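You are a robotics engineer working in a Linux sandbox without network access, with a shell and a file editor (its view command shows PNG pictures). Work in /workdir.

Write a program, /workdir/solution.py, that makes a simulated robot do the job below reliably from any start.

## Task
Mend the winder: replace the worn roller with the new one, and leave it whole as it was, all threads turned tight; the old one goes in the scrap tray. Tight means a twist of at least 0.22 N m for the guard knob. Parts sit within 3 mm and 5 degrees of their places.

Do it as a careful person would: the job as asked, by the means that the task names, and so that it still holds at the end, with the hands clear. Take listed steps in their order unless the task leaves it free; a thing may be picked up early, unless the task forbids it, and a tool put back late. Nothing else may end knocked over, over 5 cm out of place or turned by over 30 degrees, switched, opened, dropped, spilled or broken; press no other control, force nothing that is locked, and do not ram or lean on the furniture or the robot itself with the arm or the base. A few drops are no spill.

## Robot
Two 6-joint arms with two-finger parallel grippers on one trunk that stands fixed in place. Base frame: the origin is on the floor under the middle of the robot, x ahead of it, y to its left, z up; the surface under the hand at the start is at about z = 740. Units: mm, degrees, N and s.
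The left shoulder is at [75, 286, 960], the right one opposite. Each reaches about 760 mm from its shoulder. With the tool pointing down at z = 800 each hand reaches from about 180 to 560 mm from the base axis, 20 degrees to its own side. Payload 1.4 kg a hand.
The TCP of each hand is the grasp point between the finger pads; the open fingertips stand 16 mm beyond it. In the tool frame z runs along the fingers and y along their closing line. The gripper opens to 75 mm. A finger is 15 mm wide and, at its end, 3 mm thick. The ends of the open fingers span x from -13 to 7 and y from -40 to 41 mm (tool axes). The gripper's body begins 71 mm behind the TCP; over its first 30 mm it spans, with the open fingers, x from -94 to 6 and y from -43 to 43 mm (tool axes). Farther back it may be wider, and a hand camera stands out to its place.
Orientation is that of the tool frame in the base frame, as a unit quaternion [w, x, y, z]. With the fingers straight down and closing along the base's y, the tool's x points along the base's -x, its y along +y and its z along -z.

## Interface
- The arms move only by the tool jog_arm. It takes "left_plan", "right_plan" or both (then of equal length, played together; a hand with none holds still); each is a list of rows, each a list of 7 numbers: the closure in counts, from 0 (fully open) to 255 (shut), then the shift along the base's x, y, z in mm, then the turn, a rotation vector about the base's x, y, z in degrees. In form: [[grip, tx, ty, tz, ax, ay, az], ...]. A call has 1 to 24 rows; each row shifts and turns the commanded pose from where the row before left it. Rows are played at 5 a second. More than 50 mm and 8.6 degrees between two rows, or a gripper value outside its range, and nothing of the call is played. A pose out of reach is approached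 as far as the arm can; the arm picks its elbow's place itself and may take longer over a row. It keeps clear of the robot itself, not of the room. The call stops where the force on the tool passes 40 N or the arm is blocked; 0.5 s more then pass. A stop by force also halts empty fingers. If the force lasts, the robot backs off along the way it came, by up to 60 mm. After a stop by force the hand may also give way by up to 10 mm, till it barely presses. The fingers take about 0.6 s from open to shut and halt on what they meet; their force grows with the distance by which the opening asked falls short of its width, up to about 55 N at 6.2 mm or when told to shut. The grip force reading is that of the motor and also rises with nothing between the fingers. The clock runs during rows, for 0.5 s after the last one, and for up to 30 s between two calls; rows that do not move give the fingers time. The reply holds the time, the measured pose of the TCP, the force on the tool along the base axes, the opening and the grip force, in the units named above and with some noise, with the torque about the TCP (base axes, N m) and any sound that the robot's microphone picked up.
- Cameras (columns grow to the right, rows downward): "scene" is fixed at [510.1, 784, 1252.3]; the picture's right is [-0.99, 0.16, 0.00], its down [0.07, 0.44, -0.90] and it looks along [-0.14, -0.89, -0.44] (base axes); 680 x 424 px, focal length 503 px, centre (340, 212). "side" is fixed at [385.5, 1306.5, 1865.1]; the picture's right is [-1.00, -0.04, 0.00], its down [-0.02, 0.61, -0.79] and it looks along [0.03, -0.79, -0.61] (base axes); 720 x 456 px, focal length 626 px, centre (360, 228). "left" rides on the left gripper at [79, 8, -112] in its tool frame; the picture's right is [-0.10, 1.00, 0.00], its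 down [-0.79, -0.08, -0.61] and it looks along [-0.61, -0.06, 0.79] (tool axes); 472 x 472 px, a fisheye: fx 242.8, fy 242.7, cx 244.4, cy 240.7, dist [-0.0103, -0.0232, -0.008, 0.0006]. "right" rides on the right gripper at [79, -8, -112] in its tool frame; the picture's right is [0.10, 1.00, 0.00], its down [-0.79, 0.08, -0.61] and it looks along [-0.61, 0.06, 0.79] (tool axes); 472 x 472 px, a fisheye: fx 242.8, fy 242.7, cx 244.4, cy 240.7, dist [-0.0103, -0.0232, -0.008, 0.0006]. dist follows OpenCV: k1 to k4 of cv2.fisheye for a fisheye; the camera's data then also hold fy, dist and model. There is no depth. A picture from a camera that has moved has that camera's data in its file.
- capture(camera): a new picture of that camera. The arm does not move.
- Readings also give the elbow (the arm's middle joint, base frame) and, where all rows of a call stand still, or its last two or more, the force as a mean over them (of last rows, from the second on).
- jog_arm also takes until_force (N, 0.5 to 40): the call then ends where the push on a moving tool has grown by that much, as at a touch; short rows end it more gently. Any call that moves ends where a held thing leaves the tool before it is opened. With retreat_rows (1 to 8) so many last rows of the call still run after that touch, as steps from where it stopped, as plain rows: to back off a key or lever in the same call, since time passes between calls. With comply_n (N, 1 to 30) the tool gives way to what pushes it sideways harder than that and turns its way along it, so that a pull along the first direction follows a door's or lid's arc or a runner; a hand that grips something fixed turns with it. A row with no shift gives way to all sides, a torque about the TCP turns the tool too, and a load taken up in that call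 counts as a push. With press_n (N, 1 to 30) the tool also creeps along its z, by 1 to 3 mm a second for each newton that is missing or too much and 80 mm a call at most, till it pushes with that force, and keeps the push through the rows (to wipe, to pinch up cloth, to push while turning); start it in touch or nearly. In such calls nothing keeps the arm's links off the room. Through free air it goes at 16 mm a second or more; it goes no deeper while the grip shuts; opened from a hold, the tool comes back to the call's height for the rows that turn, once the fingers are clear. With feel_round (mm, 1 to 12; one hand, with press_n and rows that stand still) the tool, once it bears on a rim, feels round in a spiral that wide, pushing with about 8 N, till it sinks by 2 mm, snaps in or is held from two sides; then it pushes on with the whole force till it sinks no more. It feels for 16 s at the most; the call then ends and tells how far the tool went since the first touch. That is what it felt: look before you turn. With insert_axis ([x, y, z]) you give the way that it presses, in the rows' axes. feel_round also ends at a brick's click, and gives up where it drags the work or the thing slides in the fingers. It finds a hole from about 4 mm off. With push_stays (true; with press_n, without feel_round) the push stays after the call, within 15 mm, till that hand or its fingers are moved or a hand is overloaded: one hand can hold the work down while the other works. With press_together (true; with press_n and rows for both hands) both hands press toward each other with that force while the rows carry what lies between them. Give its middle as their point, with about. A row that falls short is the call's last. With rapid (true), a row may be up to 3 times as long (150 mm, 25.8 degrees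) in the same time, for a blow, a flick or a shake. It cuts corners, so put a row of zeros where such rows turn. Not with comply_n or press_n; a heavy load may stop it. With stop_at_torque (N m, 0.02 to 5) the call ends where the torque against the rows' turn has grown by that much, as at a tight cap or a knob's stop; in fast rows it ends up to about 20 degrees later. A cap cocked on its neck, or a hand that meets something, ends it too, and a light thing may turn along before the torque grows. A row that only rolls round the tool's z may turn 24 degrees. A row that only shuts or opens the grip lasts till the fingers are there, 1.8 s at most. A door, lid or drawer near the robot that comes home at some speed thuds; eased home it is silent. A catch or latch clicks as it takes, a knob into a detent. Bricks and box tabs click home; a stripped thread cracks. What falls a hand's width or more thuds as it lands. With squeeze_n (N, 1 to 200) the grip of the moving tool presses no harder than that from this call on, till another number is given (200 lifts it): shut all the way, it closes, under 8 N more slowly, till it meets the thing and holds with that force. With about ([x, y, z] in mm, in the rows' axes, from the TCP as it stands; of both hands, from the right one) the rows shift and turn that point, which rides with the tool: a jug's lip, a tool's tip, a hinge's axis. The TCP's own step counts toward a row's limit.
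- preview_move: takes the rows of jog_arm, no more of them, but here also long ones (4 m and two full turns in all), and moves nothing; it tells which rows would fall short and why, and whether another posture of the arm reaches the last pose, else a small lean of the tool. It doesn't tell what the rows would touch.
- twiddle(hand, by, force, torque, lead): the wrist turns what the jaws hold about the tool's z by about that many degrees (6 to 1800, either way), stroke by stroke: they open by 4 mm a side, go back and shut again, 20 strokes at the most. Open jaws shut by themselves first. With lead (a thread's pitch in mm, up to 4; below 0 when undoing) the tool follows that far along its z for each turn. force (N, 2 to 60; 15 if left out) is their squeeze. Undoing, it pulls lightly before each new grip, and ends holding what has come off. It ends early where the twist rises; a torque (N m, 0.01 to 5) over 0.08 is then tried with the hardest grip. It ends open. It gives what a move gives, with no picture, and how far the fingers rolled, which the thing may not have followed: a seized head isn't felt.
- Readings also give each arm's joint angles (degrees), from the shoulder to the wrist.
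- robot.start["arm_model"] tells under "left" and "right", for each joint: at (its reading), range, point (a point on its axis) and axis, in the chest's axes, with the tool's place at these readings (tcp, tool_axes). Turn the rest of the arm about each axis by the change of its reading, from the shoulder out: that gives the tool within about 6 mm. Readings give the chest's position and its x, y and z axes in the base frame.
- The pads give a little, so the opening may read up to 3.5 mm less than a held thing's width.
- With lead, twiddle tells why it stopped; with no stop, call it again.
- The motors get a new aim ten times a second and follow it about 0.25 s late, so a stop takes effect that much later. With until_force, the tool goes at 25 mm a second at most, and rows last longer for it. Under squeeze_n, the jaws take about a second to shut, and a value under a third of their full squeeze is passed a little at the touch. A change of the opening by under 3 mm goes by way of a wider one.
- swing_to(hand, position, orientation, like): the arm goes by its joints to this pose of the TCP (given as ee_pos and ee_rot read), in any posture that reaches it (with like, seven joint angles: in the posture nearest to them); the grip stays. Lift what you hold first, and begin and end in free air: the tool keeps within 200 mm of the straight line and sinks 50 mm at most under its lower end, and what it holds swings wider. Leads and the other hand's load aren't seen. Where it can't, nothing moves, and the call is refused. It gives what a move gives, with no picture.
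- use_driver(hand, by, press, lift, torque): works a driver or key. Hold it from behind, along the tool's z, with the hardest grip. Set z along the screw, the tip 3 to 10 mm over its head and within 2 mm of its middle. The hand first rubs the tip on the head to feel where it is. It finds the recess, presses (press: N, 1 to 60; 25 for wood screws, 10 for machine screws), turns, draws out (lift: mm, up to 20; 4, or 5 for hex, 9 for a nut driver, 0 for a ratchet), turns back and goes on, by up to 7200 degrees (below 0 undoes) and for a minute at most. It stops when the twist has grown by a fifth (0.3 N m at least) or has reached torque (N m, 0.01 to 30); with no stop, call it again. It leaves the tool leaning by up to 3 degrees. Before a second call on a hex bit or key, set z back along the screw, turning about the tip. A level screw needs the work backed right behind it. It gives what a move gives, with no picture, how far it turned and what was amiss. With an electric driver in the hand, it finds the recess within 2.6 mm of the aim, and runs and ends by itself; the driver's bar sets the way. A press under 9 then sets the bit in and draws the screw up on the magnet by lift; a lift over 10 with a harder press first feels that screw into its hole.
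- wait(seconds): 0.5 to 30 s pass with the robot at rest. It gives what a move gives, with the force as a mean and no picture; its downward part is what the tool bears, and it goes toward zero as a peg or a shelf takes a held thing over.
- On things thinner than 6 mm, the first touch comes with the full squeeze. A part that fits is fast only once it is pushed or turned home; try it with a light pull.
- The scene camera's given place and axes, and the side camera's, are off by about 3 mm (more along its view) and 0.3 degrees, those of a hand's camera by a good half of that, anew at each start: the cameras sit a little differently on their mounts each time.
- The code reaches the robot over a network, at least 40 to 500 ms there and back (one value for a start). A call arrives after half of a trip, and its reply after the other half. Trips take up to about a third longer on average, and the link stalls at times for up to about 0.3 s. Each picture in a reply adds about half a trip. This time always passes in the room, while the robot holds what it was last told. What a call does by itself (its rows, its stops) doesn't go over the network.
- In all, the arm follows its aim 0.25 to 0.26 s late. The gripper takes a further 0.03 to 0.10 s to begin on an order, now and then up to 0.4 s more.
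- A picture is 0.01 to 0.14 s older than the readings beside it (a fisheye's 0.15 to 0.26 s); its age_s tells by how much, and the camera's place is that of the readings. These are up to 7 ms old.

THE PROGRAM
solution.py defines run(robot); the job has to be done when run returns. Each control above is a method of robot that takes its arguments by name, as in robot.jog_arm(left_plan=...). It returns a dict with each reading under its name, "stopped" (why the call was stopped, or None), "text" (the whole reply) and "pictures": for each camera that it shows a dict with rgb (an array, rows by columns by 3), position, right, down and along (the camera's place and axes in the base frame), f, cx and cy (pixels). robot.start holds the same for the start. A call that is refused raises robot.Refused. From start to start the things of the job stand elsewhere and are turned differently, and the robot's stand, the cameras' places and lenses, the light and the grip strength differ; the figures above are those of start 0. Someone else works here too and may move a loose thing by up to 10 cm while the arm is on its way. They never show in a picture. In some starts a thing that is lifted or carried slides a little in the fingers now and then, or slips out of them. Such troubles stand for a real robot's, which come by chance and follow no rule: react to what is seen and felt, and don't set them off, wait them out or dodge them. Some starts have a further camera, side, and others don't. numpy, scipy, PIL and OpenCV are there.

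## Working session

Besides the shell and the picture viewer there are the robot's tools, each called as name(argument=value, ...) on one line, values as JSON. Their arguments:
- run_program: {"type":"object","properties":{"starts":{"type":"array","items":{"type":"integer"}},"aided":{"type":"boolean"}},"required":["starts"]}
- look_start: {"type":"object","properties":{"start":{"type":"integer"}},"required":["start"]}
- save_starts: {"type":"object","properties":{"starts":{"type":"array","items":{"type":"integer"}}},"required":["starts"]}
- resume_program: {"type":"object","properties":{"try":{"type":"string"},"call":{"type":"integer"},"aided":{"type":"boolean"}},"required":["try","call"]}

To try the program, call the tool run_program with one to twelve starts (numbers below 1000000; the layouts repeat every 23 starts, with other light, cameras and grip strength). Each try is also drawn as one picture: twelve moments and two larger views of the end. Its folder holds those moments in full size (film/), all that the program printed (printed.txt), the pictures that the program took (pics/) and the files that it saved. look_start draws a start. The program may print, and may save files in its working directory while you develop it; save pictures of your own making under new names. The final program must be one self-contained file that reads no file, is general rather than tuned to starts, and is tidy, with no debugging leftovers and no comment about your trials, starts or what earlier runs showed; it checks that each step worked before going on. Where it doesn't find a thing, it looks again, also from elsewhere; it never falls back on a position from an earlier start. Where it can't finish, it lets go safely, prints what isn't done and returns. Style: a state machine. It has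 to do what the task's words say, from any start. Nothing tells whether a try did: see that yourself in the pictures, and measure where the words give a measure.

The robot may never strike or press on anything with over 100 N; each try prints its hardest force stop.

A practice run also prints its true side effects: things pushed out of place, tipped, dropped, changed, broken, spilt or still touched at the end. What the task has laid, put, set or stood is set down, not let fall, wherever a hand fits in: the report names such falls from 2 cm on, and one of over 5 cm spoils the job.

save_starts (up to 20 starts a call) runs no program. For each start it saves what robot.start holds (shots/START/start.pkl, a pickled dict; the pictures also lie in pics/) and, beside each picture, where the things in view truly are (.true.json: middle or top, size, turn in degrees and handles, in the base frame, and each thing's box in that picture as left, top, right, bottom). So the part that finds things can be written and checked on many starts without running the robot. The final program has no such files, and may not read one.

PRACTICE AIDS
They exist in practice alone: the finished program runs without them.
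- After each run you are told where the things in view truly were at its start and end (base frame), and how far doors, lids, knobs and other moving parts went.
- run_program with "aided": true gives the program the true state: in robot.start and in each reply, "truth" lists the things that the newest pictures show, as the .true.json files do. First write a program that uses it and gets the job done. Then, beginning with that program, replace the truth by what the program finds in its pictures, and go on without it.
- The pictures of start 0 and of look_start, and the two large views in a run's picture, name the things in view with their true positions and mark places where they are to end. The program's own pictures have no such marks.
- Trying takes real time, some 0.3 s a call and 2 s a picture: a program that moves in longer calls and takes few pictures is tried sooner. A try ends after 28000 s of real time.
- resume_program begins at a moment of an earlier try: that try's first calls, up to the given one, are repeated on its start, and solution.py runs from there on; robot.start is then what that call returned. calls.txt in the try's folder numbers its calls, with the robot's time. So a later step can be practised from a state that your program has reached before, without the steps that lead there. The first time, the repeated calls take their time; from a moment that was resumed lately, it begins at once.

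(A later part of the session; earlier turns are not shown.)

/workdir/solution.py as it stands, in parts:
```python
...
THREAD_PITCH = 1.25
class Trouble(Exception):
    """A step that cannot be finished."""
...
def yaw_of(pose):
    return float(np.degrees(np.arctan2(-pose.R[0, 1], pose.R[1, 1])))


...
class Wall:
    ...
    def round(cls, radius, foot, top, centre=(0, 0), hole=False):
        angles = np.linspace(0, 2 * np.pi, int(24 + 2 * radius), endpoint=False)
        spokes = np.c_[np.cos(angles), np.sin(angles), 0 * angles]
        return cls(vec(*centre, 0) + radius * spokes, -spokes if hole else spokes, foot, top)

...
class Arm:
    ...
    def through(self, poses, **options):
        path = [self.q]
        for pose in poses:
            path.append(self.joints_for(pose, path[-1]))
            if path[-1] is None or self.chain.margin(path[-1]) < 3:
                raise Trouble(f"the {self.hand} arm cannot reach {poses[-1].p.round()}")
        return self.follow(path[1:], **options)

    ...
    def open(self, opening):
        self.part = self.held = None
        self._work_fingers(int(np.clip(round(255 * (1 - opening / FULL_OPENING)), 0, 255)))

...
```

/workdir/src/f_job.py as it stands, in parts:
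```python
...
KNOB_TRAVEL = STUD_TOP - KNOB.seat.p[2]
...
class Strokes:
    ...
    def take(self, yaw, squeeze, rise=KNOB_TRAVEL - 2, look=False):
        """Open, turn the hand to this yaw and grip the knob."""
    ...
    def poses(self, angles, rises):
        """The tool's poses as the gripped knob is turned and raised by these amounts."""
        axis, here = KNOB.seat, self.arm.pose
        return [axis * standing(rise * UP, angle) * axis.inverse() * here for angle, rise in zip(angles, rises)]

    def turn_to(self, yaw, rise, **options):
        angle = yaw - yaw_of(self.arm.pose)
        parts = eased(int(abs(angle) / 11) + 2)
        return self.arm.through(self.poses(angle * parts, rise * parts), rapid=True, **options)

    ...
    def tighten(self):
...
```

```bash
cd /workdir && cat src/f_job.py; cat tmp/dev.py; cat build.sh last.sh
```

```text
# ---------------------------------------------------------------- the knob

KNOB_TRAVEL = STUD_TOP - KNOB.seat.p[2]
PULL = 6.0


class Strokes:
    """Turning the knob on its stud, as far with each grip as the right arm can."""

    def __init__(self, arm):
        self.arm = arm
        yaws, best = np.arange(-90, 151, 15), (0, None)
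        for self.lean in range(0, 26, 5):
            reached = [arm.margin_at(self.grip_at(yaw, KNOB_TRAVEL + 20)) > 0 for yaw in yaws]
            for i in range(len(yaws)):
                for j in range(i + 2, min(i + 13, len(yaws))):
                    worth = yaws[j] - yaws[i] + 100 - 2 * self.lean - 0.05 * abs(yaws[i] + yaws[j] - 60)
                    if all(reached[i:j + 1]) and worth > best[0]:
                        best = (worth, (yaws[i], yaws[j], self.lean))
        if best[1] is None:
            raise Trouble("the knob is out of reach")
        self.low, self.high, self.lean = best[1]
        print("   strokes", best[1])

    def grip_at(self, yaw, rise=KNOB_TRAVEL - 2):
        return KNOB.grasp(standing(KNOB.seat.p + rise * UP, yaw), self.lean)

    def take(self, yaw, squeeze, rise=KNOB_TRAVEL - 2, look=False):
        """Open, turn the hand to this yaw and grip the knob."""
        arm = self.arm
        arm.open(KNOB.width + 22)
        start = yaw_of(arm.pose)
        count = int(abs(yaw - start) / 13) + 2
        arm.through([self.grip_at(start + (yaw - start) * part, rise) for part in eased(count)], rapid=True)
        if look:
            arm.look()
        print("   back", arm.pose.to(self.grip_at(yaw, rise)))
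        arm.trim(self.grip_at(yaw, rise), within=2, height=3, lean=2, tries=3)
        arm.shut(squeeze)
        if abs(arm.gap - KNOB.width) > 3:
            raise Trouble("the fingers have missed the knob")

    def poses(self, angles, rises):
        """The tool's poses as the gripped knob is turned and raised by these amounts."""
        axis, here = KNOB.seat, self.arm.pose
        return [axis * standing(rise * UP, angle) * axis.inverse() * here for angle, rise in zip(angles, rises)]

    def turn_to(self, yaw, rise, **options):
        angle = yaw - yaw_of(self.arm.pose)
        parts = eased(int(abs(angle) / 11) + 2)
        return self.arm.through(self.poses(angle * parts, rise * parts), rapid=True, **options)

    def comes_off(self):
        """Pull lightly, and tell whether the knob follows."""
        before = self.arm.pose.p[2]
        self.arm.through(self.poses((0, 0, 0), PULL * vec(1, 2, 3) / 3))
        print("   pull", round(self.arm.pose.p[2] - before, 1), self.arm.reply["right_ft_force"])
        return self.arm.pose.p[2] - before > 0.55 * PULL

    def unscrew(self):
        """Ends with the knob in the hand."""
        arm = self.arm
        for count in range(int(3 * 360 * KNOB_TRAVEL / THREAD_PITCH / (self.high - self.low))):
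            self.take(self.low, 45 if count % 8 == 0 else SQUEEZE, look=count % 4 == 0)
            held = arm.pose.inverse() * standing(KNOB.seat.p + KNOB_TRAVEL * UP, yaw_of(arm.pose))
            self.turn_to(self.high, 0.5)
            if self.comes_off():
                arm.part, arm.held = KNOB, held
                return
        raise Trouble("the knob does not come off its stud")

    def start_thread(self):
        """With the knob in the hand over the stud: turn it on till it holds."""
        arm = self.arm
        for offset in ((0, 0), (0, 0), (1.5, 0), (-1.5, 0), (0, 1.5), (0, -1.5)):
            on_stud = standing([*(KNOB.seat.p[:2] + offset), STUD_TOP], 0.5 * (self.low + self.high)) * arm.held.inverse()
            arm.line(on_stud.shifted(4 * UP), speed=30)
            arm.look()
            ok = arm.trim(on_stud.shifted(3 * UP), height=1.5)
            print("   over", ok, (arm.pose * arm.held).p)
            arm.line(on_stud.shifted(-2.5 * UP), speed=15)
            print("   on", (arm.pose * arm.held).p)
            self.turn_to(self.low, -2)
            print("   turned", (arm.pose * arm.held).p)
            if not self.comes_off():
                return
            arm.line(arm.pose.shifted(5 * UP))
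        raise Trouble("the knob's thread does not catch")

    def tighten(self):
        arm = self.arm
        for count in range(int(3 * 360 * KNOB_TRAVEL / THREAD_PITCH / (self.high - self.low))):
            self.take(self.high, 20, look=count % 4 == 3)
            stopped = self.turn_to(self.low, -0.5, stop_at_torque=0.2)
            print("   in", count, round(yaw_of(arm.pose)), arm.twist, stopped)
            if stopped and self.pull_tight():
                return
        raise Trouble("the knob does not get tight")

    def pull_tight(self):
        """Turn on slowly with the hardest grip. Returns whether the knob resists as a tight one does."""
        arm = self.arm
        self.take(0.5 * (self.low + self.high) + 20, 55, rise=1)
        for _ in range(12):
            arm.through(self.poses(-vec(1, 2, 3), (0, 0, 0)), relax=False)
            print("   twist", round(yaw_of(arm.pose), 1), arm.reply["right_moment"], arm.reply["right_ft_force"])
            if arm.twist > 0.45:
                return True
        return False


# ---------------------------------------------------------------- the job

class Job(Bench):
    """The states of the job. Each can be begun afresh after a mishap, and returns the next one's name."""

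    def calibrate(self, arm):
        side = -1 if arm is self.right else 1
        for lookout in (None, (280, 100), (330, 220), (250, 0), (250, 330)):
            arm.refer_to(Pose(TABLE_HEIGHT * UP))
            if lookout:
                arm.swing(arm.joints_for(pointing_down([lookout[0], side * lookout[1], 240], lean=12)))
            view = arm.capture()
            winder = spot_winder(view)
            if winder is not None:
                arm.refer_to(winder)
                if arm.locate(view) >= 100:
                    return
        raise Trouble(f"the {arm.hand} hand's camera does not find the winder")

    def survey(self):
        self.calibrate(self.left)
        self.go_to_lookout(self.left, LOOKOUTS[1])
        self.find(self.left, TRAY)
        self.calibrate(self.right)
        self.find(self.right, NEW_ROLLER)
        return "take_off_knob"

    def take_off_knob(self):
        arm = self.right
        if self.is_seated(KNOB):
            arm.open(KNOB.width + 22)
            self.travel(arm, pointing_down(KNOB.seat.p + (-15, 0, 70), lean=10))
            arm.look()
            strokes = Strokes(arm)
            arm.line(strokes.grip_at(max(0, strokes.low), 25))
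            arm.look()
            arm.line(strokes.grip_at(max(0, strokes.low)), speed=40)
            strokes.unscrew()
            del self.places[KNOB]
            arm.line(arm.pose.shifted(12 * UP), speed=30)
            self.travel(arm, within_reach(arm, self.tool_for(arm, Pose([-80, -110, 110]))))
        else:
            self.pick_up(arm, KNOB)
        self.lay_aside(arm, -200)
        return "take_off_guard"

    def take_off_guard(self):
        self.pick_up(self.right, GUARD, self.leans_for_seat(GUARD))
        self.lay_aside(self.right, -50)
        return "take_off_collar"

    def take_off_collar(self):
        self.pick_up(self.right, COLLAR, self.leans_for_seat(COLLAR))
        self.set_down(self.right, Pose([-36, 64, BLOCK_BOX[1][2]]))
        return "take_off_worn_roller"

    def take_off_worn_roller(self):
        self.pick_up(self.right, WORN_ROLLER, self.leans_for_seat(WORN_ROLLER))
        self.lay_aside(self.right, -self.right.winder.p[1] + 10)
        return "scrap_worn_roller"

    def scrap_worn_roller(self):
        arm = self.left
        self.go_to_lookout(self.right, LOOKOUTS[1])
        self.pick_up(arm, WORN_ROLLER)
        self.go_to_lookout(arm, LOOKOUTS[1])
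        self.find(arm, TRAY)
        self.set_down(arm, Pose(self.places[TRAY].p + TRAY_FLOOR * UP))
        self.go_to_lookout(arm, LOOKOUTS[1])
        arm.look()
        return "fit_new_roller"

    def fit_new_roller(self):
        self.pick_up(self.right, NEW_ROLLER, self.leans_for_seat(NEW_ROLLER))
        self.thread_on(NEW_ROLLER, PIN_TOP)
        return "fit_collar"

    def fit_collar(self):
        self.pick_up(self.right, COLLAR, self.leans_for_seat(COLLAR))
        self.thread_on(COLLAR, PIN_TOP)
        return "fit_guard"

    def fit_guard(self):
        self.pick_up(self.right, GUARD, self.leans_for_seat(GUARD))
        self.thread_on(GUARD, STUD_TOP)
        return "fit_knob"

    def fit_knob(self):
        arm = self.right
        arm.look()
        strokes = Strokes(arm)
        self.pick_up(arm, KNOB, [strokes.lean])
        self.travel(arm, self.tool_for(arm, standing(KNOB.seat.p + (KNOB_TRAVEL + 18) * UP, 0.5 * (strokes.low + strokes.high))))
        self.check_hold(arm)
        strokes.start_thread()
        self.places[KNOB] = KNOB.seat
        return "tighten_knob"

    def tighten_knob(self):
        Strokes(self.right).tighten()
        return "withdraw"

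    def withdraw(self):
        arm = self.right
        arm.open(KNOB.width + 22)
        arm.line(within_reach(arm, arm.pose.shifted(HOVER * UP)))
        self.go_to_lookout(arm, LOOKOUTS[0])
        arm.look()
        return "done"

    def let_go(self):
        """After a mishap: set down what a hand holds, and lift the empty hands clear."""
        for arm in (self.right, self.left):
            if arm.part and abs(arm.gap - arm.part.width) < 4:
                arm.line(within_reach(arm, arm.pose.shifted(max(0, 130 - arm.pose.p[2]) * UP)), speed=40)
                self.lay_aside(arm, arm.pose.p[1])
            else:
                arm.open(max(arm.gap + 12, 45))
                arm.line(within_reach(arm, arm.pose.shifted(max(0, 140 - arm.pose.p[2]) * UP)))


def run(robot):
    job, state, mishaps = Job(robot), "survey", 0
    while state != "done":
        try:
            state, mishaps = getattr(job, state)(), 0
        except (Trouble, robot.Refused) as trouble:
            mishaps += 1
            print(f"{state}: {trouble}")
            job.let_go()
            if mishaps > 3:
                print("Not done.")
                return


# ======== DEV
import pickle, sys, types, traceback
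np.set_printoptions(precision=2,suppress=True,linewidth=160)
LOG=[]; MOVES=[]
PARTS={p.name:p for p in (KNOB,GUARD,COLLAR,WORN_ROLLER,NEW_ROLLER,TRAY)}
class Proxy:
    def __init__(s,robot,n=0): s.r=robot; s.n=n; s.start=robot.start; s.Refused=robot.Refused; s.t=robot.start.get('t',0); s.truth=None; s.state=''
    def __getattr__(s,name):
        f=getattr(s.r,name)
        def call(**k):
            r=f(**k); s.n+=1; s.t=r.get('t',s.t)
            if name=='capture': s.truth=r.get('truth')
            if r.get('stopped'): print('   STOP',s.n,r['stopped'])
            extra=[l for l in r['text'].split('\n') if not l.startswith(('left_','right_','chest','t:')) and any(w in l for w in ('sound','heard','click','thud','crack'))]
            if extra: print('   SOUND',s.n,extra)
            return r
        return call
_capture,_locate,_learn=Arm.capture,Arm.locate,Arm._learn
def locate(arm,v):
    p0=arm.pose; n=_locate(arm,v); t=arm.pose; R=arm.robot
    LOG.append(dict(tag=f'{R.state} {sys._getframe(2).f_code.co_name}',n=n,call=R.n,t=R.t,hand=arm.hand,rgb=v.rgb.astype(np.uint8),p=v.pose.p,R=v.pose.R,focal=v.focal,centre=v.centre,dist=v.dist,q=arm.q,gap=arm.gap,tp=t.p,tR=t.R,d=p0.to(t),truth=R.truth,part=arm.part and arm.part.name,held=arm.held and (arm.held.p,arm.held.R)))
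    print(f'  pic {len(LOG)-1} call {R.n} {arm.hand[0]} n {n} d {norm(p0.to(t)[:3]):.1f} at',t.p.round(1),round(yaw_of(t)))
    return n
def learn(arm,wanted,ways):
    MOVES.append((arm.hand,sys._getframe(1).f_code.co_name,wanted,arm.q,ways,arm.lag.copy(),arm.sag.copy())); _learn(arm,wanted,ways)
Arm.locate,Arm._learn=locate,learn
class Pk(pickle.Pickler):
    def persistent_id(s,o):
        if isinstance(o,Part): return ('part',o.name)
        if isinstance(o,Proxy): return ('robot',)
        if isinstance(o,type) and o.__name__ in ('Pose','Arm','Chain','Job','Strokes'): return ('cls',o.__name__)
        for p in PARTS.values():
            if p.seat is not None and o is p.seat: return ('seat',p.name)
    def reducer_override(s,o):
        if type(o).__name__ in ('Pose','Arm','Chain','Job','Strokes'): return type(o).__new__,(type(o),),o.__dict__
        return NotImplemented
def load(f,robot):
    class U(pickle.Unpickler):
        def persistent_load(s,k): return robot if k[0]=='robot' else globals()[k[1]] if k[0]=='cls' else PARTS[k[1]] if k[0]=='part' else PARTS[k[1]].seat
    return U(open(f,'rb')).load()
def hook(name):
    f=getattr(Job,name)
    def g(job):
        R=job.right.robot; R.state=name
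        print(f'STATE {name} call {R.n} t {R.t}', 'lag',job.right.lag,'sag',job.right.sag)
        Pk(open(f'state_{R.n}.pkl','wb')).dump((name,job))
        if name==STOP: raise SystemExit
        return f(job)
    setattr(Job,name,g)
for _n in list(Job.__dict__):
    if _n.startswith(('survey','take_off','scrap','fit_','tighten','withdraw','inspect')): hook(_n)
RESUME=STOP=MAIN=None
_run=run
def run(robot):
    R=Proxy(robot,RESUME[1] if RESUME else 0)
    try:
        if RESUME:
            name,job=load(f'/workdir/runs/{RESUME[0]}/state_{RESUME[1]}.pkl',R)
            globals()['Job']=lambda r: job
            job.survey=lambda: name
        if MAIN: MAIN(R)
        else: _run(R)
    except BaseException:
        print(traceback.format_exc()[-1200:])
    print('END call',R.n,'t',R.t)
    pickle.dump(LOG,open('log.pkl','wb')); pickle.dump(MOVES,open('moves.pkl','wb'))
    print('\n'*1500)
#!/bin/bash
cd /workdir; cat src/[a-x]_*.py tmp/dev.py $1 > solution.py
#!/bin/bash
cd /workdir; for d in $(ls -d runs/* | tail -${1:-1}); do echo == $d; grep -v '^$' $d/printed.txt | cut -c1-${2:-400}; done
```

```bash
cd /workdir && python - <<'EOF'
import re
p='src/f_job.py'
s=open(p).read()
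old=s[s.index("    def tighten(self):"):s.index("# ---------------------------------------------------------------- the job")]
new='''    def tighten(self):
        """Run the knob down with a grip so light that it slips when the knob is home, then pull it tight."""
        arm = self.arm
        for count in range(int(3 * 360 * KNOB_TRAVEL / THREAD_PITCH / (self.high - self.low))):
            self.take(self.high, 20, look=count % 4 == 3)
            self.turn_to(self.low, -0.5, relax=False)
            print("   in", count, round(yaw_of(arm.pose)), arm.twist)
            if arm.twist > 0.25 and self.pull_tight():
                return
        raise Trouble("the knob does not get tight")

    def pull_tight(self):
        """Turn on slowly with the hardest grip. Returns whether the knob resists as a tight one does."""
        arm = self.arm
        self.take(0.5 * (self.low + self.high) + 20, 55, rise=1)
        for pose in self.poses(-np.arange(4, 45, 4), np.zeros(11)):
            arm.through([pose], relax=False)
            print("   twist", round(yaw_of(arm.pose), 1), arm.reply["right_moment"], arm.reply["right_ft_force"])
            if arm.twist > 0.6:
                return True
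        return False


'''
s=s.replace(old,new)
open(p,'w').write(s)
EOF
: > tmp/empty.py; ./build.sh tmp/empty.py; python -c "import ast;ast.parse(open('/workdir/solution.py').read())"; nproc
```

```text
2
```

run_program(starts=[0,4,9,11,14,21], aided=true)

```text
start 0: the program ran to its end; ended at 508 s after 272 calls; force stops 0; side effects: none; picture: runs/014_start0/film.png
truly, at the start (base frame, mm): roller middle [389.0, -334.0, 752.0], turned -133.0 degrees; idler wheel middle [458.0, -50.0, 795.0], turned -90.0 degrees; roller guard middle [435.0, -72.0, 833.0], turned -90.0 degrees; guard knob middle [435.0, -105.0, 838.0], turned -90.0 degrees; worn roller middle [413.0, -50.0, 795.0], turned -90.0 degrees; scrap tray top [435.0, 240.0, 744.0], turned 0.0 degrees; scrap tray middle [435.0, 240.0, 754.0], turned 0.0 degrees
truly, at the end (base frame, mm): roller middle [413.0, -50.0, 795.0], turned -132.0 degrees; idler wheel middle [458.0, -50.0, 795.0], turned -90.0 degrees; spacer collar middle [412.0, -50.0, 814.0], turned 30.0 degrees; spacer collar middle [458.0, -50.0, 814.0], turned -90.0 degrees; roller guard middle [305.0, -120.0, 752.0], turned -90.0 degrees; guard knob middle [299.0, -251.0, 753.0], turned -60.0 degrees; worn roller middle [430.0, 241.0, 756.0], turned -15.0 degrees; scrap tray top [435.0, 240.0, 744.0], turned 0.0 degrees; scrap tray middle [435.0, 240.0, 754.0], turned 0.0 degrees; leaflet middle [726.0, 11.0, 873.0], turned -110.0 degrees
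129.8  -42.3   69.9] 0
  pic 49 call 241 r n 132 d 0.3 at [-129.7  -41.8   23.1] 0
fit_guard: the guard is not between the fingers
STATE fit_guard call 245 t 465.2 lag [0.47 1.56 0.98 1.16 1.18 0.85] sag [ 0.19  0.09 -0.64  0.2  -0.01  0.15]
  pic 50 call 248 r n 157 d 0.8 at [-130.9  -43.1   67.6] 0
  pic 51 call 250 r n 133 d 0.2 at [-129.7  -41.5   23. ] 0
fit_guard: the guard is not between the fingers
STATE fit_guard call 254 t 480.0 lag [0.47 1.55 0.97 1.25 1.18 0.85] sag [ 0.19  0.08 -0.65  0.13 -0.01  0.15]
  pic 52 call 257 r n 159 d 0.2 at [-129.3  -41.6   65.8] 0
  pic 53 call 259 r n 134 d 0.2 at [-129.7  -41.9   23.8] 0
fit_guard: the guard is not between the fingers
STATE fit_guard call 263 t 493.9 lag [0.47 1.44 0.98 1.18 1.18 0.85] sag [ 0.19 -0.01 -0.64  0.19 -0.01  0.15]
  pic 54 call 266 r n 159 d 0.4 at [-130.6  -43.1   69.7] 0
  pic 55 call 268 r n 133 d 0.4 at [-129.1  -41.2   23.9] 0
fit_guard: the guard is not between the fingers
Not done.
END call 272 t 508.5

start 4: the program ran to its end; ended at 291 s after 128 calls; force stops 0; side effects: roller guard is still touched; picture: runs/014_start4/film.png
truly, at the start (base frame, mm): roller middle [583.0, -31.0, 752.0], turned 155.0 degrees; idler wheel middle [508.0, -100.0, 795.0], turned -90.0 degrees; spacer collar middle [463.0, -100.0, 814.0], turned -90.0 degrees; spacer collar middle [508.0, -100.0, 814.0], turned -90.0 degrees; roller guard middle [485.0, -122.0, 833.0], turned -90.0 degrees; guard knob middle [485.0, -155.0, 838.0], turned -90.0 degrees; worn roller middle [463.0, -100.0, 795.0], turned -90.0 degrees; scrap tray top [485.0, 190.0, 744.0], turned 0.0 degrees; scrap tray middle [485.0, 190.0, 754.0], turned 0.0 degrees
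truly, at the end (base frame, mm): roller middle [583.0, -31.0, 752.0], turned 155.0 degrees; idler wheel middle [508.0, -100.0, 795.0], turned -90.0 degrees; spacer collar middle [463.0, -100.0, 814.0], turned -90.0 degrees; spacer collar middle [508.0, -100.0, 814.0], turned -90.0 degrees; roller guard middle [476.0, -126.0, 850.0], turned -90.0 degrees; guard knob middle [348.0, -297.0, 753.0], turned 10.0 degrees; worn roller middle [463.0, -100.0, 795.0], turned -90.0 degrees; scrap tray top [485.0, 190.0, 744.0], turned 0.0 degrees; scrap tray middle [485.0, 190.0, 754.0], turned 0.0 degrees; leaflet middle [802.0, -2.0, 873.0], turned -74.0 degrees
dling of the above exception, another exception occurred:

Traceback (most recent call last):
  File "solution.py", line 1312, in run
    else: _run(R)
          ~~~~^^^
  File "solution.py", line 1245, in run
    job.let_go()
    ~~~~~~~~~~^^
  File "solution.py", line 1231, in let_go
    self.lay_aside(arm, arm.pose.p[1])
    ~~~~~~~~~~~~~~^^^^^^^^^^^^^^^^^^^^
  File "solution.py", line 966, in lay_aside
    self.set_down(arm, self.free_spot(self.check_hold(arm), arm.part, wish))
    ~~~~~~~~~~~~~^^^^^^^^^^^^^^^^^^^^^^^^^^^^^^^^^^^^^^^^^^^^^^^^^^^^^^^^^^^
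  File "solution.py", line 940, in set_down
    place, _ = self.best_grasp(arm, part, place, [-lean], part.is_round)
               ~~~~~~~~~~~~~~~^^^^^^^^^^^^^^^^^^^^^^^^^^^^^^^^^^^^^^^^^^
  File "solution.py", line 870, in best_grasp
    raise Trouble(f"the {arm.hand} hand cannot get at {place.p.round()} for the {part.name}")
<run_path>.Trouble: the right hand cannot get at [-130.    0.    0.] for the guard

END call 128 t 290.1

start 9: the program ran to its end; ended at 290 s after 125 calls; force stops 0; side effects: roller guard is still touched; picture: runs/014_start9/film.png
truly, at the start (base frame, mm): roller middle [431.0, -280.0, 752.0], turned 74.0 degrees; idler wheel middle [457.0, 0.0, 795.0], turned -90.0 degrees; spacer collar middle [413.0, 0.0, 814.0], turned -90.0 degrees; spacer collar middle [458.0, 0.0, 814.0], turned -90.0 degrees; roller guard middle [435.0, -22.0, 833.0], turned -90.0 degrees; guard knob middle [435.0, -55.0, 838.0], turned -90.0 degrees; worn roller middle [413.0, 0.0, 795.0], turned -90.0 degrees; scrap tray top [435.0, 290.0, 744.0], turned 0.0 degrees; scrap tray middle [435.0, 290.0, 754.0], turned 0.0 degrees
truly, at the end (base frame, mm): roller middle [431.0, -280.0, 752.0], turned 74.0 degrees; idler wheel middle [457.0, 0.0, 795.0], turned -90.0 degrees; spacer collar middle [412.0, 0.0, 814.0], turned -90.0 degrees; roller guard middle [432.0, -24.0, 859.0], turned -90.0 degrees; guard knob middle [298.0, -203.0, 753.0], turned -71.0 degrees; worn roller middle [412.0, 0.0, 795.0], turned -90.0 degrees; scrap tray top [435.0, 290.0, 744.0], turned 0.0 degrees; scrap tray middle [435.0, 290.0, 754.0], turned 0.0 degrees; leaflet middle [794.0, 79.0, 873.0], turned -88.0 degrees
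dling of the above exception, another exception occurred:

Traceback (most recent call last):
  File "solution.py", line 1312, in run
    else: _run(R)
          ~~~~^^^
  File "solution.py", line 1245, in run
    job.let_go()
    ~~~~~~~~~~^^
  File "solution.py", line 1231, in let_go
    self.lay_aside(arm, arm.pose.p[1])
    ~~~~~~~~~~~~~~^^^^^^^^^^^^^^^^^^^^
  File "solution.py", line 966, in lay_aside
    self.set_down(arm, self.free_spot(self.check_hold(arm), arm.part, wish))
    ~~~~~~~~~~~~~^^^^^^^^^^^^^^^^^^^^^^^^^^^^^^^^^^^^^^^^^^^^^^^^^^^^^^^^^^^
  File "solution.py", line 940, in set_down
    place, _ = self.best_grasp(arm, part, place, [-lean], part.is_round)
               ~~~~~~~~~~~~~~~^^^^^^^^^^^^^^^^^^^^^^^^^^^^^^^^^^^^^^^^^^
  File "solution.py", line 870, in best_grasp
    raise Trouble(f"the {arm.hand} hand cannot get at {place.p.round()} for the {part.name}")
<run_path>.Trouble: the right hand cannot get at [-130.    0.    0.] for the guard

END call 125 t 289.3

start 11: the program ran to its end; ended at 306 s after 119 calls; force stops 0; side effects: roller guard is still touched; picture: runs/014_start11/film.png
truly, at the start (base frame, mm): roller middle [572.0, -385.0, 752.0], turned -8.0 degrees; idler wheel middle [508.0, -50.0, 795.0], turned -90.0 degrees; roller guard middle [485.0, -72.0, 833.0], turned -90.0 degrees; guard knob middle [485.0, -105.0, 838.0], turned -90.0 degrees; worn roller middle [463.0, -50.0, 795.0], turned -90.0 degrees; scrap tray top [485.0, 240.0, 744.0], turned 0.0 degrees; scrap tray middle [485.0, 240.0, 754.0], turned 0.0 degrees
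truly, at the end (base frame, mm): roller middle [572.0, -385.0, 752.0], turned -8.0 degrees; idler wheel middle [508.0, -50.0, 795.0], turned -90.0 degrees; spacer collar middle [463.0, -50.0, 814.0], turned -90.0 degrees; spacer collar middle [508.0, -50.0, 814.0], turned -90.0 degrees; roller guard middle [485.0, -72.0, 863.0], turned -90.0 degrees; guard knob middle [352.0, -249.0, 753.0], turned -53.0 degrees; worn roller middle [463.0, -50.0, 795.0], turned -90.0 degrees; scrap tray top [485.0, 240.0, 744.0], turned 0.0 degrees; scrap tray middle [485.0, 240.0, 754.0], turned 0.0 degrees; leaflet middle [767.0, -16.0, 873.0], turned -109.0 degrees
dling of the above exception, another exception occurred:

Traceback (most recent call last):
  File "solution.py", line 1312, in run
    else: _run(R)
          ~~~~^^^
  File "solution.py", line 1245, in run
    job.let_go()
    ~~~~~~~~~~^^
  File "solution.py", line 1231, in let_go
    self.lay_aside(arm, arm.pose.p[1])
    ~~~~~~~~~~~~~~^^^^^^^^^^^^^^^^^^^^
  File "solution.py", line 966, in lay_aside
    self.set_down(arm, self.free_spot(self.check_hold(arm), arm.part, wish))
    ~~~~~~~~~~~~~^^^^^^^^^^^^^^^^^^^^^^^^^^^^^^^^^^^^^^^^^^^^^^^^^^^^^^^^^^^
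  File "solution.py", line 940, in set_down
    place, _ = self.best_grasp(arm, part, place, [-lean], part.is_round)
               ~~~~~~~~~~~~~~~^^^^^^^^^^^^^^^^^^^^^^^^^^^^^^^^^^^^^^^^^^
  File "solution.py", line 870, in best_grasp
    raise Trouble(f"the {arm.hand} hand cannot get at {place.p.round()} for the {part.name}")
<run_path>.Trouble: the right hand cannot get at [-130.   10.    0.] for the guard

END call 119 t 305.5

start 14: the program ran to its end; ended at 267 s after 121 calls; force stops 0; side effects: roller guard is still touched; picture: runs/014_start14/film.png
truly, at the start (base frame, mm): roller middle [584.0, -85.0, 752.0], turned 28.0 degrees; idler wheel middle [508.0, -50.0, 795.0], turned -90.0 degrees; spacer collar middle [463.0, -50.0, 814.0], turned -90.0 degrees; roller guard middle [485.0, -72.0, 833.0], turned -90.0 degrees; guard knob middle [485.0, -105.0, 838.0], turned -90.0 degrees; worn roller middle [463.0, -50.0, 795.0], turned -90.0 degrees; scrap tray top [485.0, 240.0, 744.0], turned 0.0 degrees; scrap tray middle [485.0, 240.0, 754.0], turned 0.0 degrees
truly, at the end (base frame, mm): roller middle [584.0, -85.0, 752.0], turned 28.0 degrees; idler wheel middle [508.0, -50.0, 795.0], turned -90.0 degrees; spacer collar middle [463.0, -50.0, 814.0], turned -90.0 degrees; roller guard middle [482.0, -74.0, 856.0], turned -90.0 degrees; guard knob middle [354.0, -248.0, 753.0], turned -50.0 degrees; worn roller middle [463.0, -50.0, 795.0], turned -90.0 degrees; scrap tray top [485.0, 240.0, 744.0], turned 0.0 degrees; scrap tray middle [485.0, 240.0, 754.0], turned 0.0 degrees; leaflet middle [759.0, -94.0, 873.0], turned -98.0 degrees
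dling of the above exception, another exception occurred:

Traceback (most recent call last):
  File "solution.py", line 1312, in run
    else: _run(R)
          ~~~~^^^
  File "solution.py", line 1245, in run
    job.let_go()
    ~~~~~~~~~~^^
  File "solution.py", line 1231, in let_go
    self.lay_aside(arm, arm.pose.p[1])
    ~~~~~~~~~~~~~~^^^^^^^^^^^^^^^^^^^^
  File "solution.py", line 966, in lay_aside
    self.set_down(arm, self.free_spot(self.check_hold(arm), arm.part, wish))
    ~~~~~~~~~~~~~^^^^^^^^^^^^^^^^^^^^^^^^^^^^^^^^^^^^^^^^^^^^^^^^^^^^^^^^^^^
  File "solution.py", line 940, in set_down
    place, _ = self.best_grasp(arm, part, place, [-lean], part.is_round)
               ~~~~~~~~~~~~~~~^^^^^^^^^^^^^^^^^^^^^^^^^^^^^^^^^^^^^^^^^^
  File "solution.py", line 870, in best_grasp
    raise Trouble(f"the {arm.hand} hand cannot get at {place.p.round()} for the {part.name}")
<run_path>.Trouble: the right hand cannot get at [-130.   10.    0.] for the guard

END call 121 t 266.7

start 21: the program ran to its end; ended at 361 s after 171 calls; force stops 0; side effects: worn roller is still touched; picture: runs/014_start21/film.png
truly, at the start (base frame, mm): roller middle [249.0, -155.0, 752.0], turned 25.0 degrees; idler wheel middle [408.0, -150.0, 795.0], turned -90.0 degrees; roller guard middle [385.0, -172.0, 833.0], turned -90.0 degrees; guard knob middle [385.0, -205.0, 838.0], turned -90.0 degrees; worn roller middle [363.0, -150.0, 795.0], turned -90.0 degrees; scrap tray top [385.0, 140.0, 744.0], turned 0.0 degrees; scrap tray middle [385.0, 140.0, 754.0], turned 0.0 degrees
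truly, at the end (base frame, mm): roller middle [249.0, -155.0, 752.0], turned 25.0 degrees; idler wheel middle [407.0, -150.0, 795.0], turned -89.0 degrees; spacer collar middle [352.0, -100.0, 787.0], turned 29.0 degrees; spacer collar middle [407.0, -150.0, 814.0], turned -91.0 degrees; roller guard middle [254.0, -468.0, 752.0], turned -90.0 degrees; guard knob middle [247.0, -348.0, 753.0], turned -61.0 degrees; worn roller middle [557.0, -257.0, 817.0], turned 140.0 degrees; scrap tray top [385.0, 140.0, 744.0], turned 0.0 degrees; scrap tray middle [385.0, 140.0, 754.0], turned 0.0 degrees; leaflet middle [742.0, -126.0, 873.0], turned -85.0 degrees
 Trouble(f"the {arm.part.name} does not go all the way down")
<run_path>.Trouble: the worn roller does not go all the way down

During handling of the above exception, another exception occurred:

Traceback (most recent call last):
  File "solution.py", line 1312, in run
    else: _run(R)
          ~~~~^^^
  File "solution.py", line 1245, in run
    job.let_go()
    ~~~~~~~~~~^^
  File "solution.py", line 1231, in let_go
    self.lay_aside(arm, arm.pose.p[1])
    ~~~~~~~~~~~~~~^^^^^^^^^^^^^^^^^^^^
  File "solution.py", line 966, in lay_aside
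    self.set_down(arm, self.free_spot(self.check_hold(arm), arm.part, wish))
    ~~~~~~~~~~~~~^^^^^^^^^^^^^^^^^^^^^^^^^^^^^^^^^^^^^^^^^^^^^^^^^^^^^^^^^^^
  File "solution.py", line 944, in set_down
    self.lower(arm, place)
    ~~~~~~~~~~^^^^^^^^^^^^
  File "solution.py", line 955, in lower
    raise Trouble(f"the {arm.part.name} does not go all the way down")
<run_path>.Trouble: the worn roller does not go all the way down

END call 171 t 361.2
```

```bash
cd /workdir; grep -v '^$' runs/014_start0/printed.txt | grep -v 'back\|pull' | cut -c1-170 | head -120
```

```text
STATE survey call 0 t 0.0 lag [0.65 1.6  1.05 0.8  0.9  0.9 ] sag [0. 0. 0. 0. 0. 0.]
  pic 0 call 1 l n 185 d 24.7 at [-174.7  112.4  261.3] -1
  pic 1 call 3 l n 188 d 0.9 at [-89.4 299.  176.8] 0
  pic 2 call 4 r n 165 d 14.0 at [-141.2 -106.6  254.5] -2
  pic 3 call 5 r n 164 d 0.7 at [-141.4 -107.1  254.1] -2
STATE take_off_knob call 5 t 3.9 lag [0.65 1.6  1.05 0.8  0.9  0.9 ] sag [0. 0. 0. 0. 0. 0.]
  pic 4 call 8 r n 183 d 5.4 at [-17.2 -49.5 155.8] 0
   strokes (np.int64(-60), np.int64(120), 0)
  pic 5 call 10 r n 196 d 2.6 at [  2.3 -56.6 131.1] 0
  pic 6 call 14 r n 112 d 0.9 at [ -1.7 -57.6 108.8] -59
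  pic 7 call 41 r n 112 d 0.2 at [  0.7 -56.  109.9] -59
  pic 8 call 62 r n 109 d 0.5 at [ -0.6 -57.5 109.2] -59
  pic 9 call 86 r n 110 d 0.6 at [ -0.6 -56.4 111.4] -60
  pic 10 call 95 r n 184 d 1.3 at [ -79.2 -110.7  125.6] 0
   hold guard knob 0.97 [ 0.97 -0.42  1.21 -0.05 -1.43 -0.  ]
  pic 11 call 97 r n 99 d 2.6 at [-127.9 -201.9   55.1] -15
   hold guard knob 0.97 [ 0.85 -0.38  1.54 -0.04 -0.83 -0.  ]
STATE take_off_guard call 101 t 228.8 lag [0.56 1.53 0.94 1.02 1.13 0.94] sag [ 0.08  0.09 -0.37 -0.01 -0.06  0.03]
  pic 12 call 105 r n 185 d 3.4 at [ -4.1   5.3 147.1] 0
  pic 13 call 107 r n 171 d 0.3 at [ -0.8   6.6 104.3] 0
  pic 14 call 109 r n 172 d 0.4 at [ -0.8   6.7 104.3] 0
   grasp guard 0.57 [-0.45 -1.15  0.   -0.   -0.    0.12] lean 0 yaw -0.0 gap 35.9
  pic 15 call 111 r n 178 d 0.4 at [  0.4   7.5 132.4] 0
   hold guard 0.81 [ 0.38  0.54 -1.26 -0.14  0.15  0.05]
  pic 16 call 112 r n 177 d 0.1 at [  0.4   7.4 132.4] 0
   hold guard 0.81 [ 0.38  0.54 -1.3  -0.16  0.08  0.04]
  pic 17 call 115 r n 125 d 1.1 at [-131.2  -40.4   54.3] 0
   hold guard 0.76 [-0.05  0.43 -0.83 -0.07 -0.39  0.11]
STATE take_off_collar call 119 t 256.6 lag [0.54 1.44 0.85 0.93 1.13 0.84] sag [ 0.07  0.01 -0.5   0.16 -0.06 -0.05]
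  pic 18 call 123 r n 184 d 0.5 at [-22.6   0.2 133.2] 0
  pic 19 call 125 r n 124 d 0.7 at [-23.5  -0.2  86.6] 0
  pic 20 call 127 r n 133 d 0.4 at [-23.5   0.2  86.8] 0
   grasp collar 0.48 [-0.08 -1.13  0.    0.    0.    0.  ] lean 0 yaw -0.0 gap 18.8
  pic 21 call 129 r n 189 d 0.3 at [-23.3   0.2 127.3] 0
   hold collar 0.79 [-0.06 -0.55  0.37 -0.02 -0.31 -0.  ]
  pic 22 call 132 r n 40 d 2.5 at [-36.8  61.   95.8] 120
   hold collar 0.54 [-0.35 -0.47  0.94 -0.01 -0.74 -0.  ]
STATE take_off_worn_roller call 137 t 287.8 lag [0.54 1.55 0.84 0.87 1.13 0.89] sag [ 0.08  0.1  -0.54  0.07 -0.06 -0.09]
  pic 23 call 142 r n 175 d 2.2 at [-21.2   1.6 110.2] 0
  pic 24 call 144 r n 125 d 0.2 at [-20.4   2.   64.8] 0
  pic 25 call 147 r n 129 d 0.3 at [-23.3   1.   65.4] 0
   grasp worn roller 0.62 [ 0.35 -0.11 -0.   -0.   -0.   -0.  ] lean 0 yaw -0.0 gap 43.4
  pic 26 call 149 r n 185 d 0.6 at [-23.7   0.3 125. ] 0
   hold worn roller 0.86 [-1.01  0.04  2.25  0.   -0.01  0.  ]
  pic 27 call 150 r n 187 d 0.0 at [-23.7   0.3 125. ] 0
   hold worn roller 0.86 [-1.01  0.05  2.24  0.    0.01  0.  ]
  pic 28 call 153 r n 54 d 1.5 at [-134.6   67.3   55.5] 75
   hold worn roller 0.96 [-0.6   0.01  2.08  0.    2.09 -0.  ]
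STATE scrap_worn_roller call 159 t 325.9 lag [0.53 1.69 0.67 0.76 1.13 0.97] sag [ 0.11  0.04 -0.91  0.33 -0.06  0.04]
  pic 29 call 163 l n 161 d 3.7 at [-135.2   72.8   61.8] 0
  pic 30 call 165 l n 112 d 0.2 at [-131.5   72.2   19.5] 0
  pic 31 call 168 l n 126 d 0.1 at [-130.5   68.8   19.6] 0
   grasp worn roller 0.8 [ 0.09  0.01 -0.    0.    0.   -0.  ] lean 10 yaw -0.0 gap 42.9
  pic 32 call 170 l n 141 d 0.7 at [-132.2   70.8   45.6] 0
   hold worn roller 0.86 [ 0.05  0.02  0.81  0.    2.6  -0.  ]
  pic 33 call 172 l n 210 d 1.5 at [-91.4 300.3 175.7] 0
  pic 34 call 175 l n 110 d 1.2 at [ -5.6 292.9  55.4] 0
   hold worn roller 0.94 [ 0.06 -0.01  1.07  0.    3.   -0.  ]
  pic 35 call 181 l n 201 d 0.7 at [-92.  298.1 174.1] 0
STATE fit_new_roller call 181 t 363.9 lag [0.38 1.59 0.82 0.76 1.13 1.06] sag [ 0.23  0.12 -0.79  0.33 -0.06  0.11]
  pic 36 call 184 r n 88 d 3.7 at [ -43.  -282.5   67.5] -1
  pic 37 call 186 r n 67 d 0.2 at [ -41.8 -284.7   21.1] 0
  pic 38 call 189 r n 71 d 0.4 at [ -47.5 -283.7   22.6] 0
   grasp new roller 0.61 [ 0.25 -0.88 -0.    0.   -0.   -0.  ] lean 0 yaw -0.0 gap 43.4
  pic 39 call 191 r n 86 d 0.2 at [ -47.5 -284.    49. ] 0
   hold new roller 0.85 [-1.42  0.16  2.81 -0.    2.2   0.  ]
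  pic 40 call 195 r n 182 d 2.9 at [-27.9  -1.  128.6] 0
   hold new roller 0.96 [ 0.44  0.03 -0.23 -0.    0.88  0.  ]
  pic 41 call 197 r n 173 d 0.4 at [-26.    1.2 117.2] 0
   over True [-22.5   -0.02  91.08]
   in [-21.51   0.29  75.81] [2.2, 1.4, -1.3]
   down [-21.43  -0.77  41.97] [0.3, -0.8, -1.7]
STATE fit_collar call 211 t 413.4 lag [0.42 1.55 0.79 0.94 1.13 0.77] sag [ 0.21 -0.03 -0.79  0.27 -0.06  0.22]
  pic 42 call 216 r n 145 d 1.0 at [-36.8  62.7 105.5] 0
  pic 43 call 218 r n 166 d 0.3 at [-34.4  64.7  62.2] 0
  pic 44 call 222 r n 172 d 0.4 at [-34.7  62.5  61.2] 0
   grasp collar 0.83 [ 0.11 -0.39 -0.   -0.    0.    0.  ] lean 10 yaw -0.0 gap 18.3
  pic 45 call 224 r n 147 d 0.3 at [-37.2  60.1  86.8] 0
   hold collar 0.87 [ 0.17 -0.12 -0.17 -0.   -0.86  0.  ]
  pic 46 call 227 r n 168 d 1.4 at [-22.7   1.9 126.5] -1
   hold collar 0.74 [-0.24 -0.06  0.82  0.   -0.05 -0.  ]
  pic 47 call 229 r n 173 d 0.7 at [-20.7   2.3 114.7] 0
   over True [-22.52  -0.06  89.21]
   in [-22.78  -0.06  75.51] [-1.3, -1.2, -1.0]
   down [-22.65  -0.46  66.75] [-1.0, -0.7, -0.2]
STATE fit_guard call 236 t 450.6 lag [0.41 1.68 1.01 1.13 1.18 0.86] sag [ 0.14 -0.01 -0.61  0.23 -0.01  0.15]
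  pic 48 call 239 r n 161 d 0.1 at [-129.8  -42.3   69.9] 0
  pic 49 call 241 r n 132 d 0.3 at [-129.7  -41.8   23.1] 0
fit_guard: the guard is not between the fingers
STATE fit_guard call 245 t 465.2 lag [0.47 1.56 0.98 1.16 1.18 0.85] sag [ 0.19  0.09 -0.64  0.2  -0.01  0.15]
  pic 50 call 248 r n 157 d 0.8 at [-130.9  -43.1   67.6] 0
  pic 51 call 250 r n 133 d 0.2 at [-129.7  -41.5   23. ] 0
fit_guard: the guard is not between the fingers
STATE fit_guard call 254 t 480.0 lag [0.47 1.55 0.97 1.25 1.18 0.85] sag [ 0.19  0.08 -0.65  0.13 -0.01  0.15]
  pic 52 call 257 r n 159 d 0.2 at [-129.3  -41.6   65.8] 0
  pic 53 call 259 r n 134 d 0.2 at [-129.7  -41.9   23.8] 0
fit_guard: the guard is not between the fingers
STATE fit_guard call 263 t 493.9 lag [0.47 1.44 0.98 1.18 1.18 0.85] sag [ 0.19 -0.01 -0.64  0.19 -0.01  0.15]
  pic 54 call 266 r n 159 d 0.4 at [-130.6  -43.1   69.7] 0
  pic 55 call 268 r n 133 d 0.4 at [-129.1  -41.2   23.9] 0
fit_guard: the guard is not between the fingers
Not done.
END call 272 t 508.5
```

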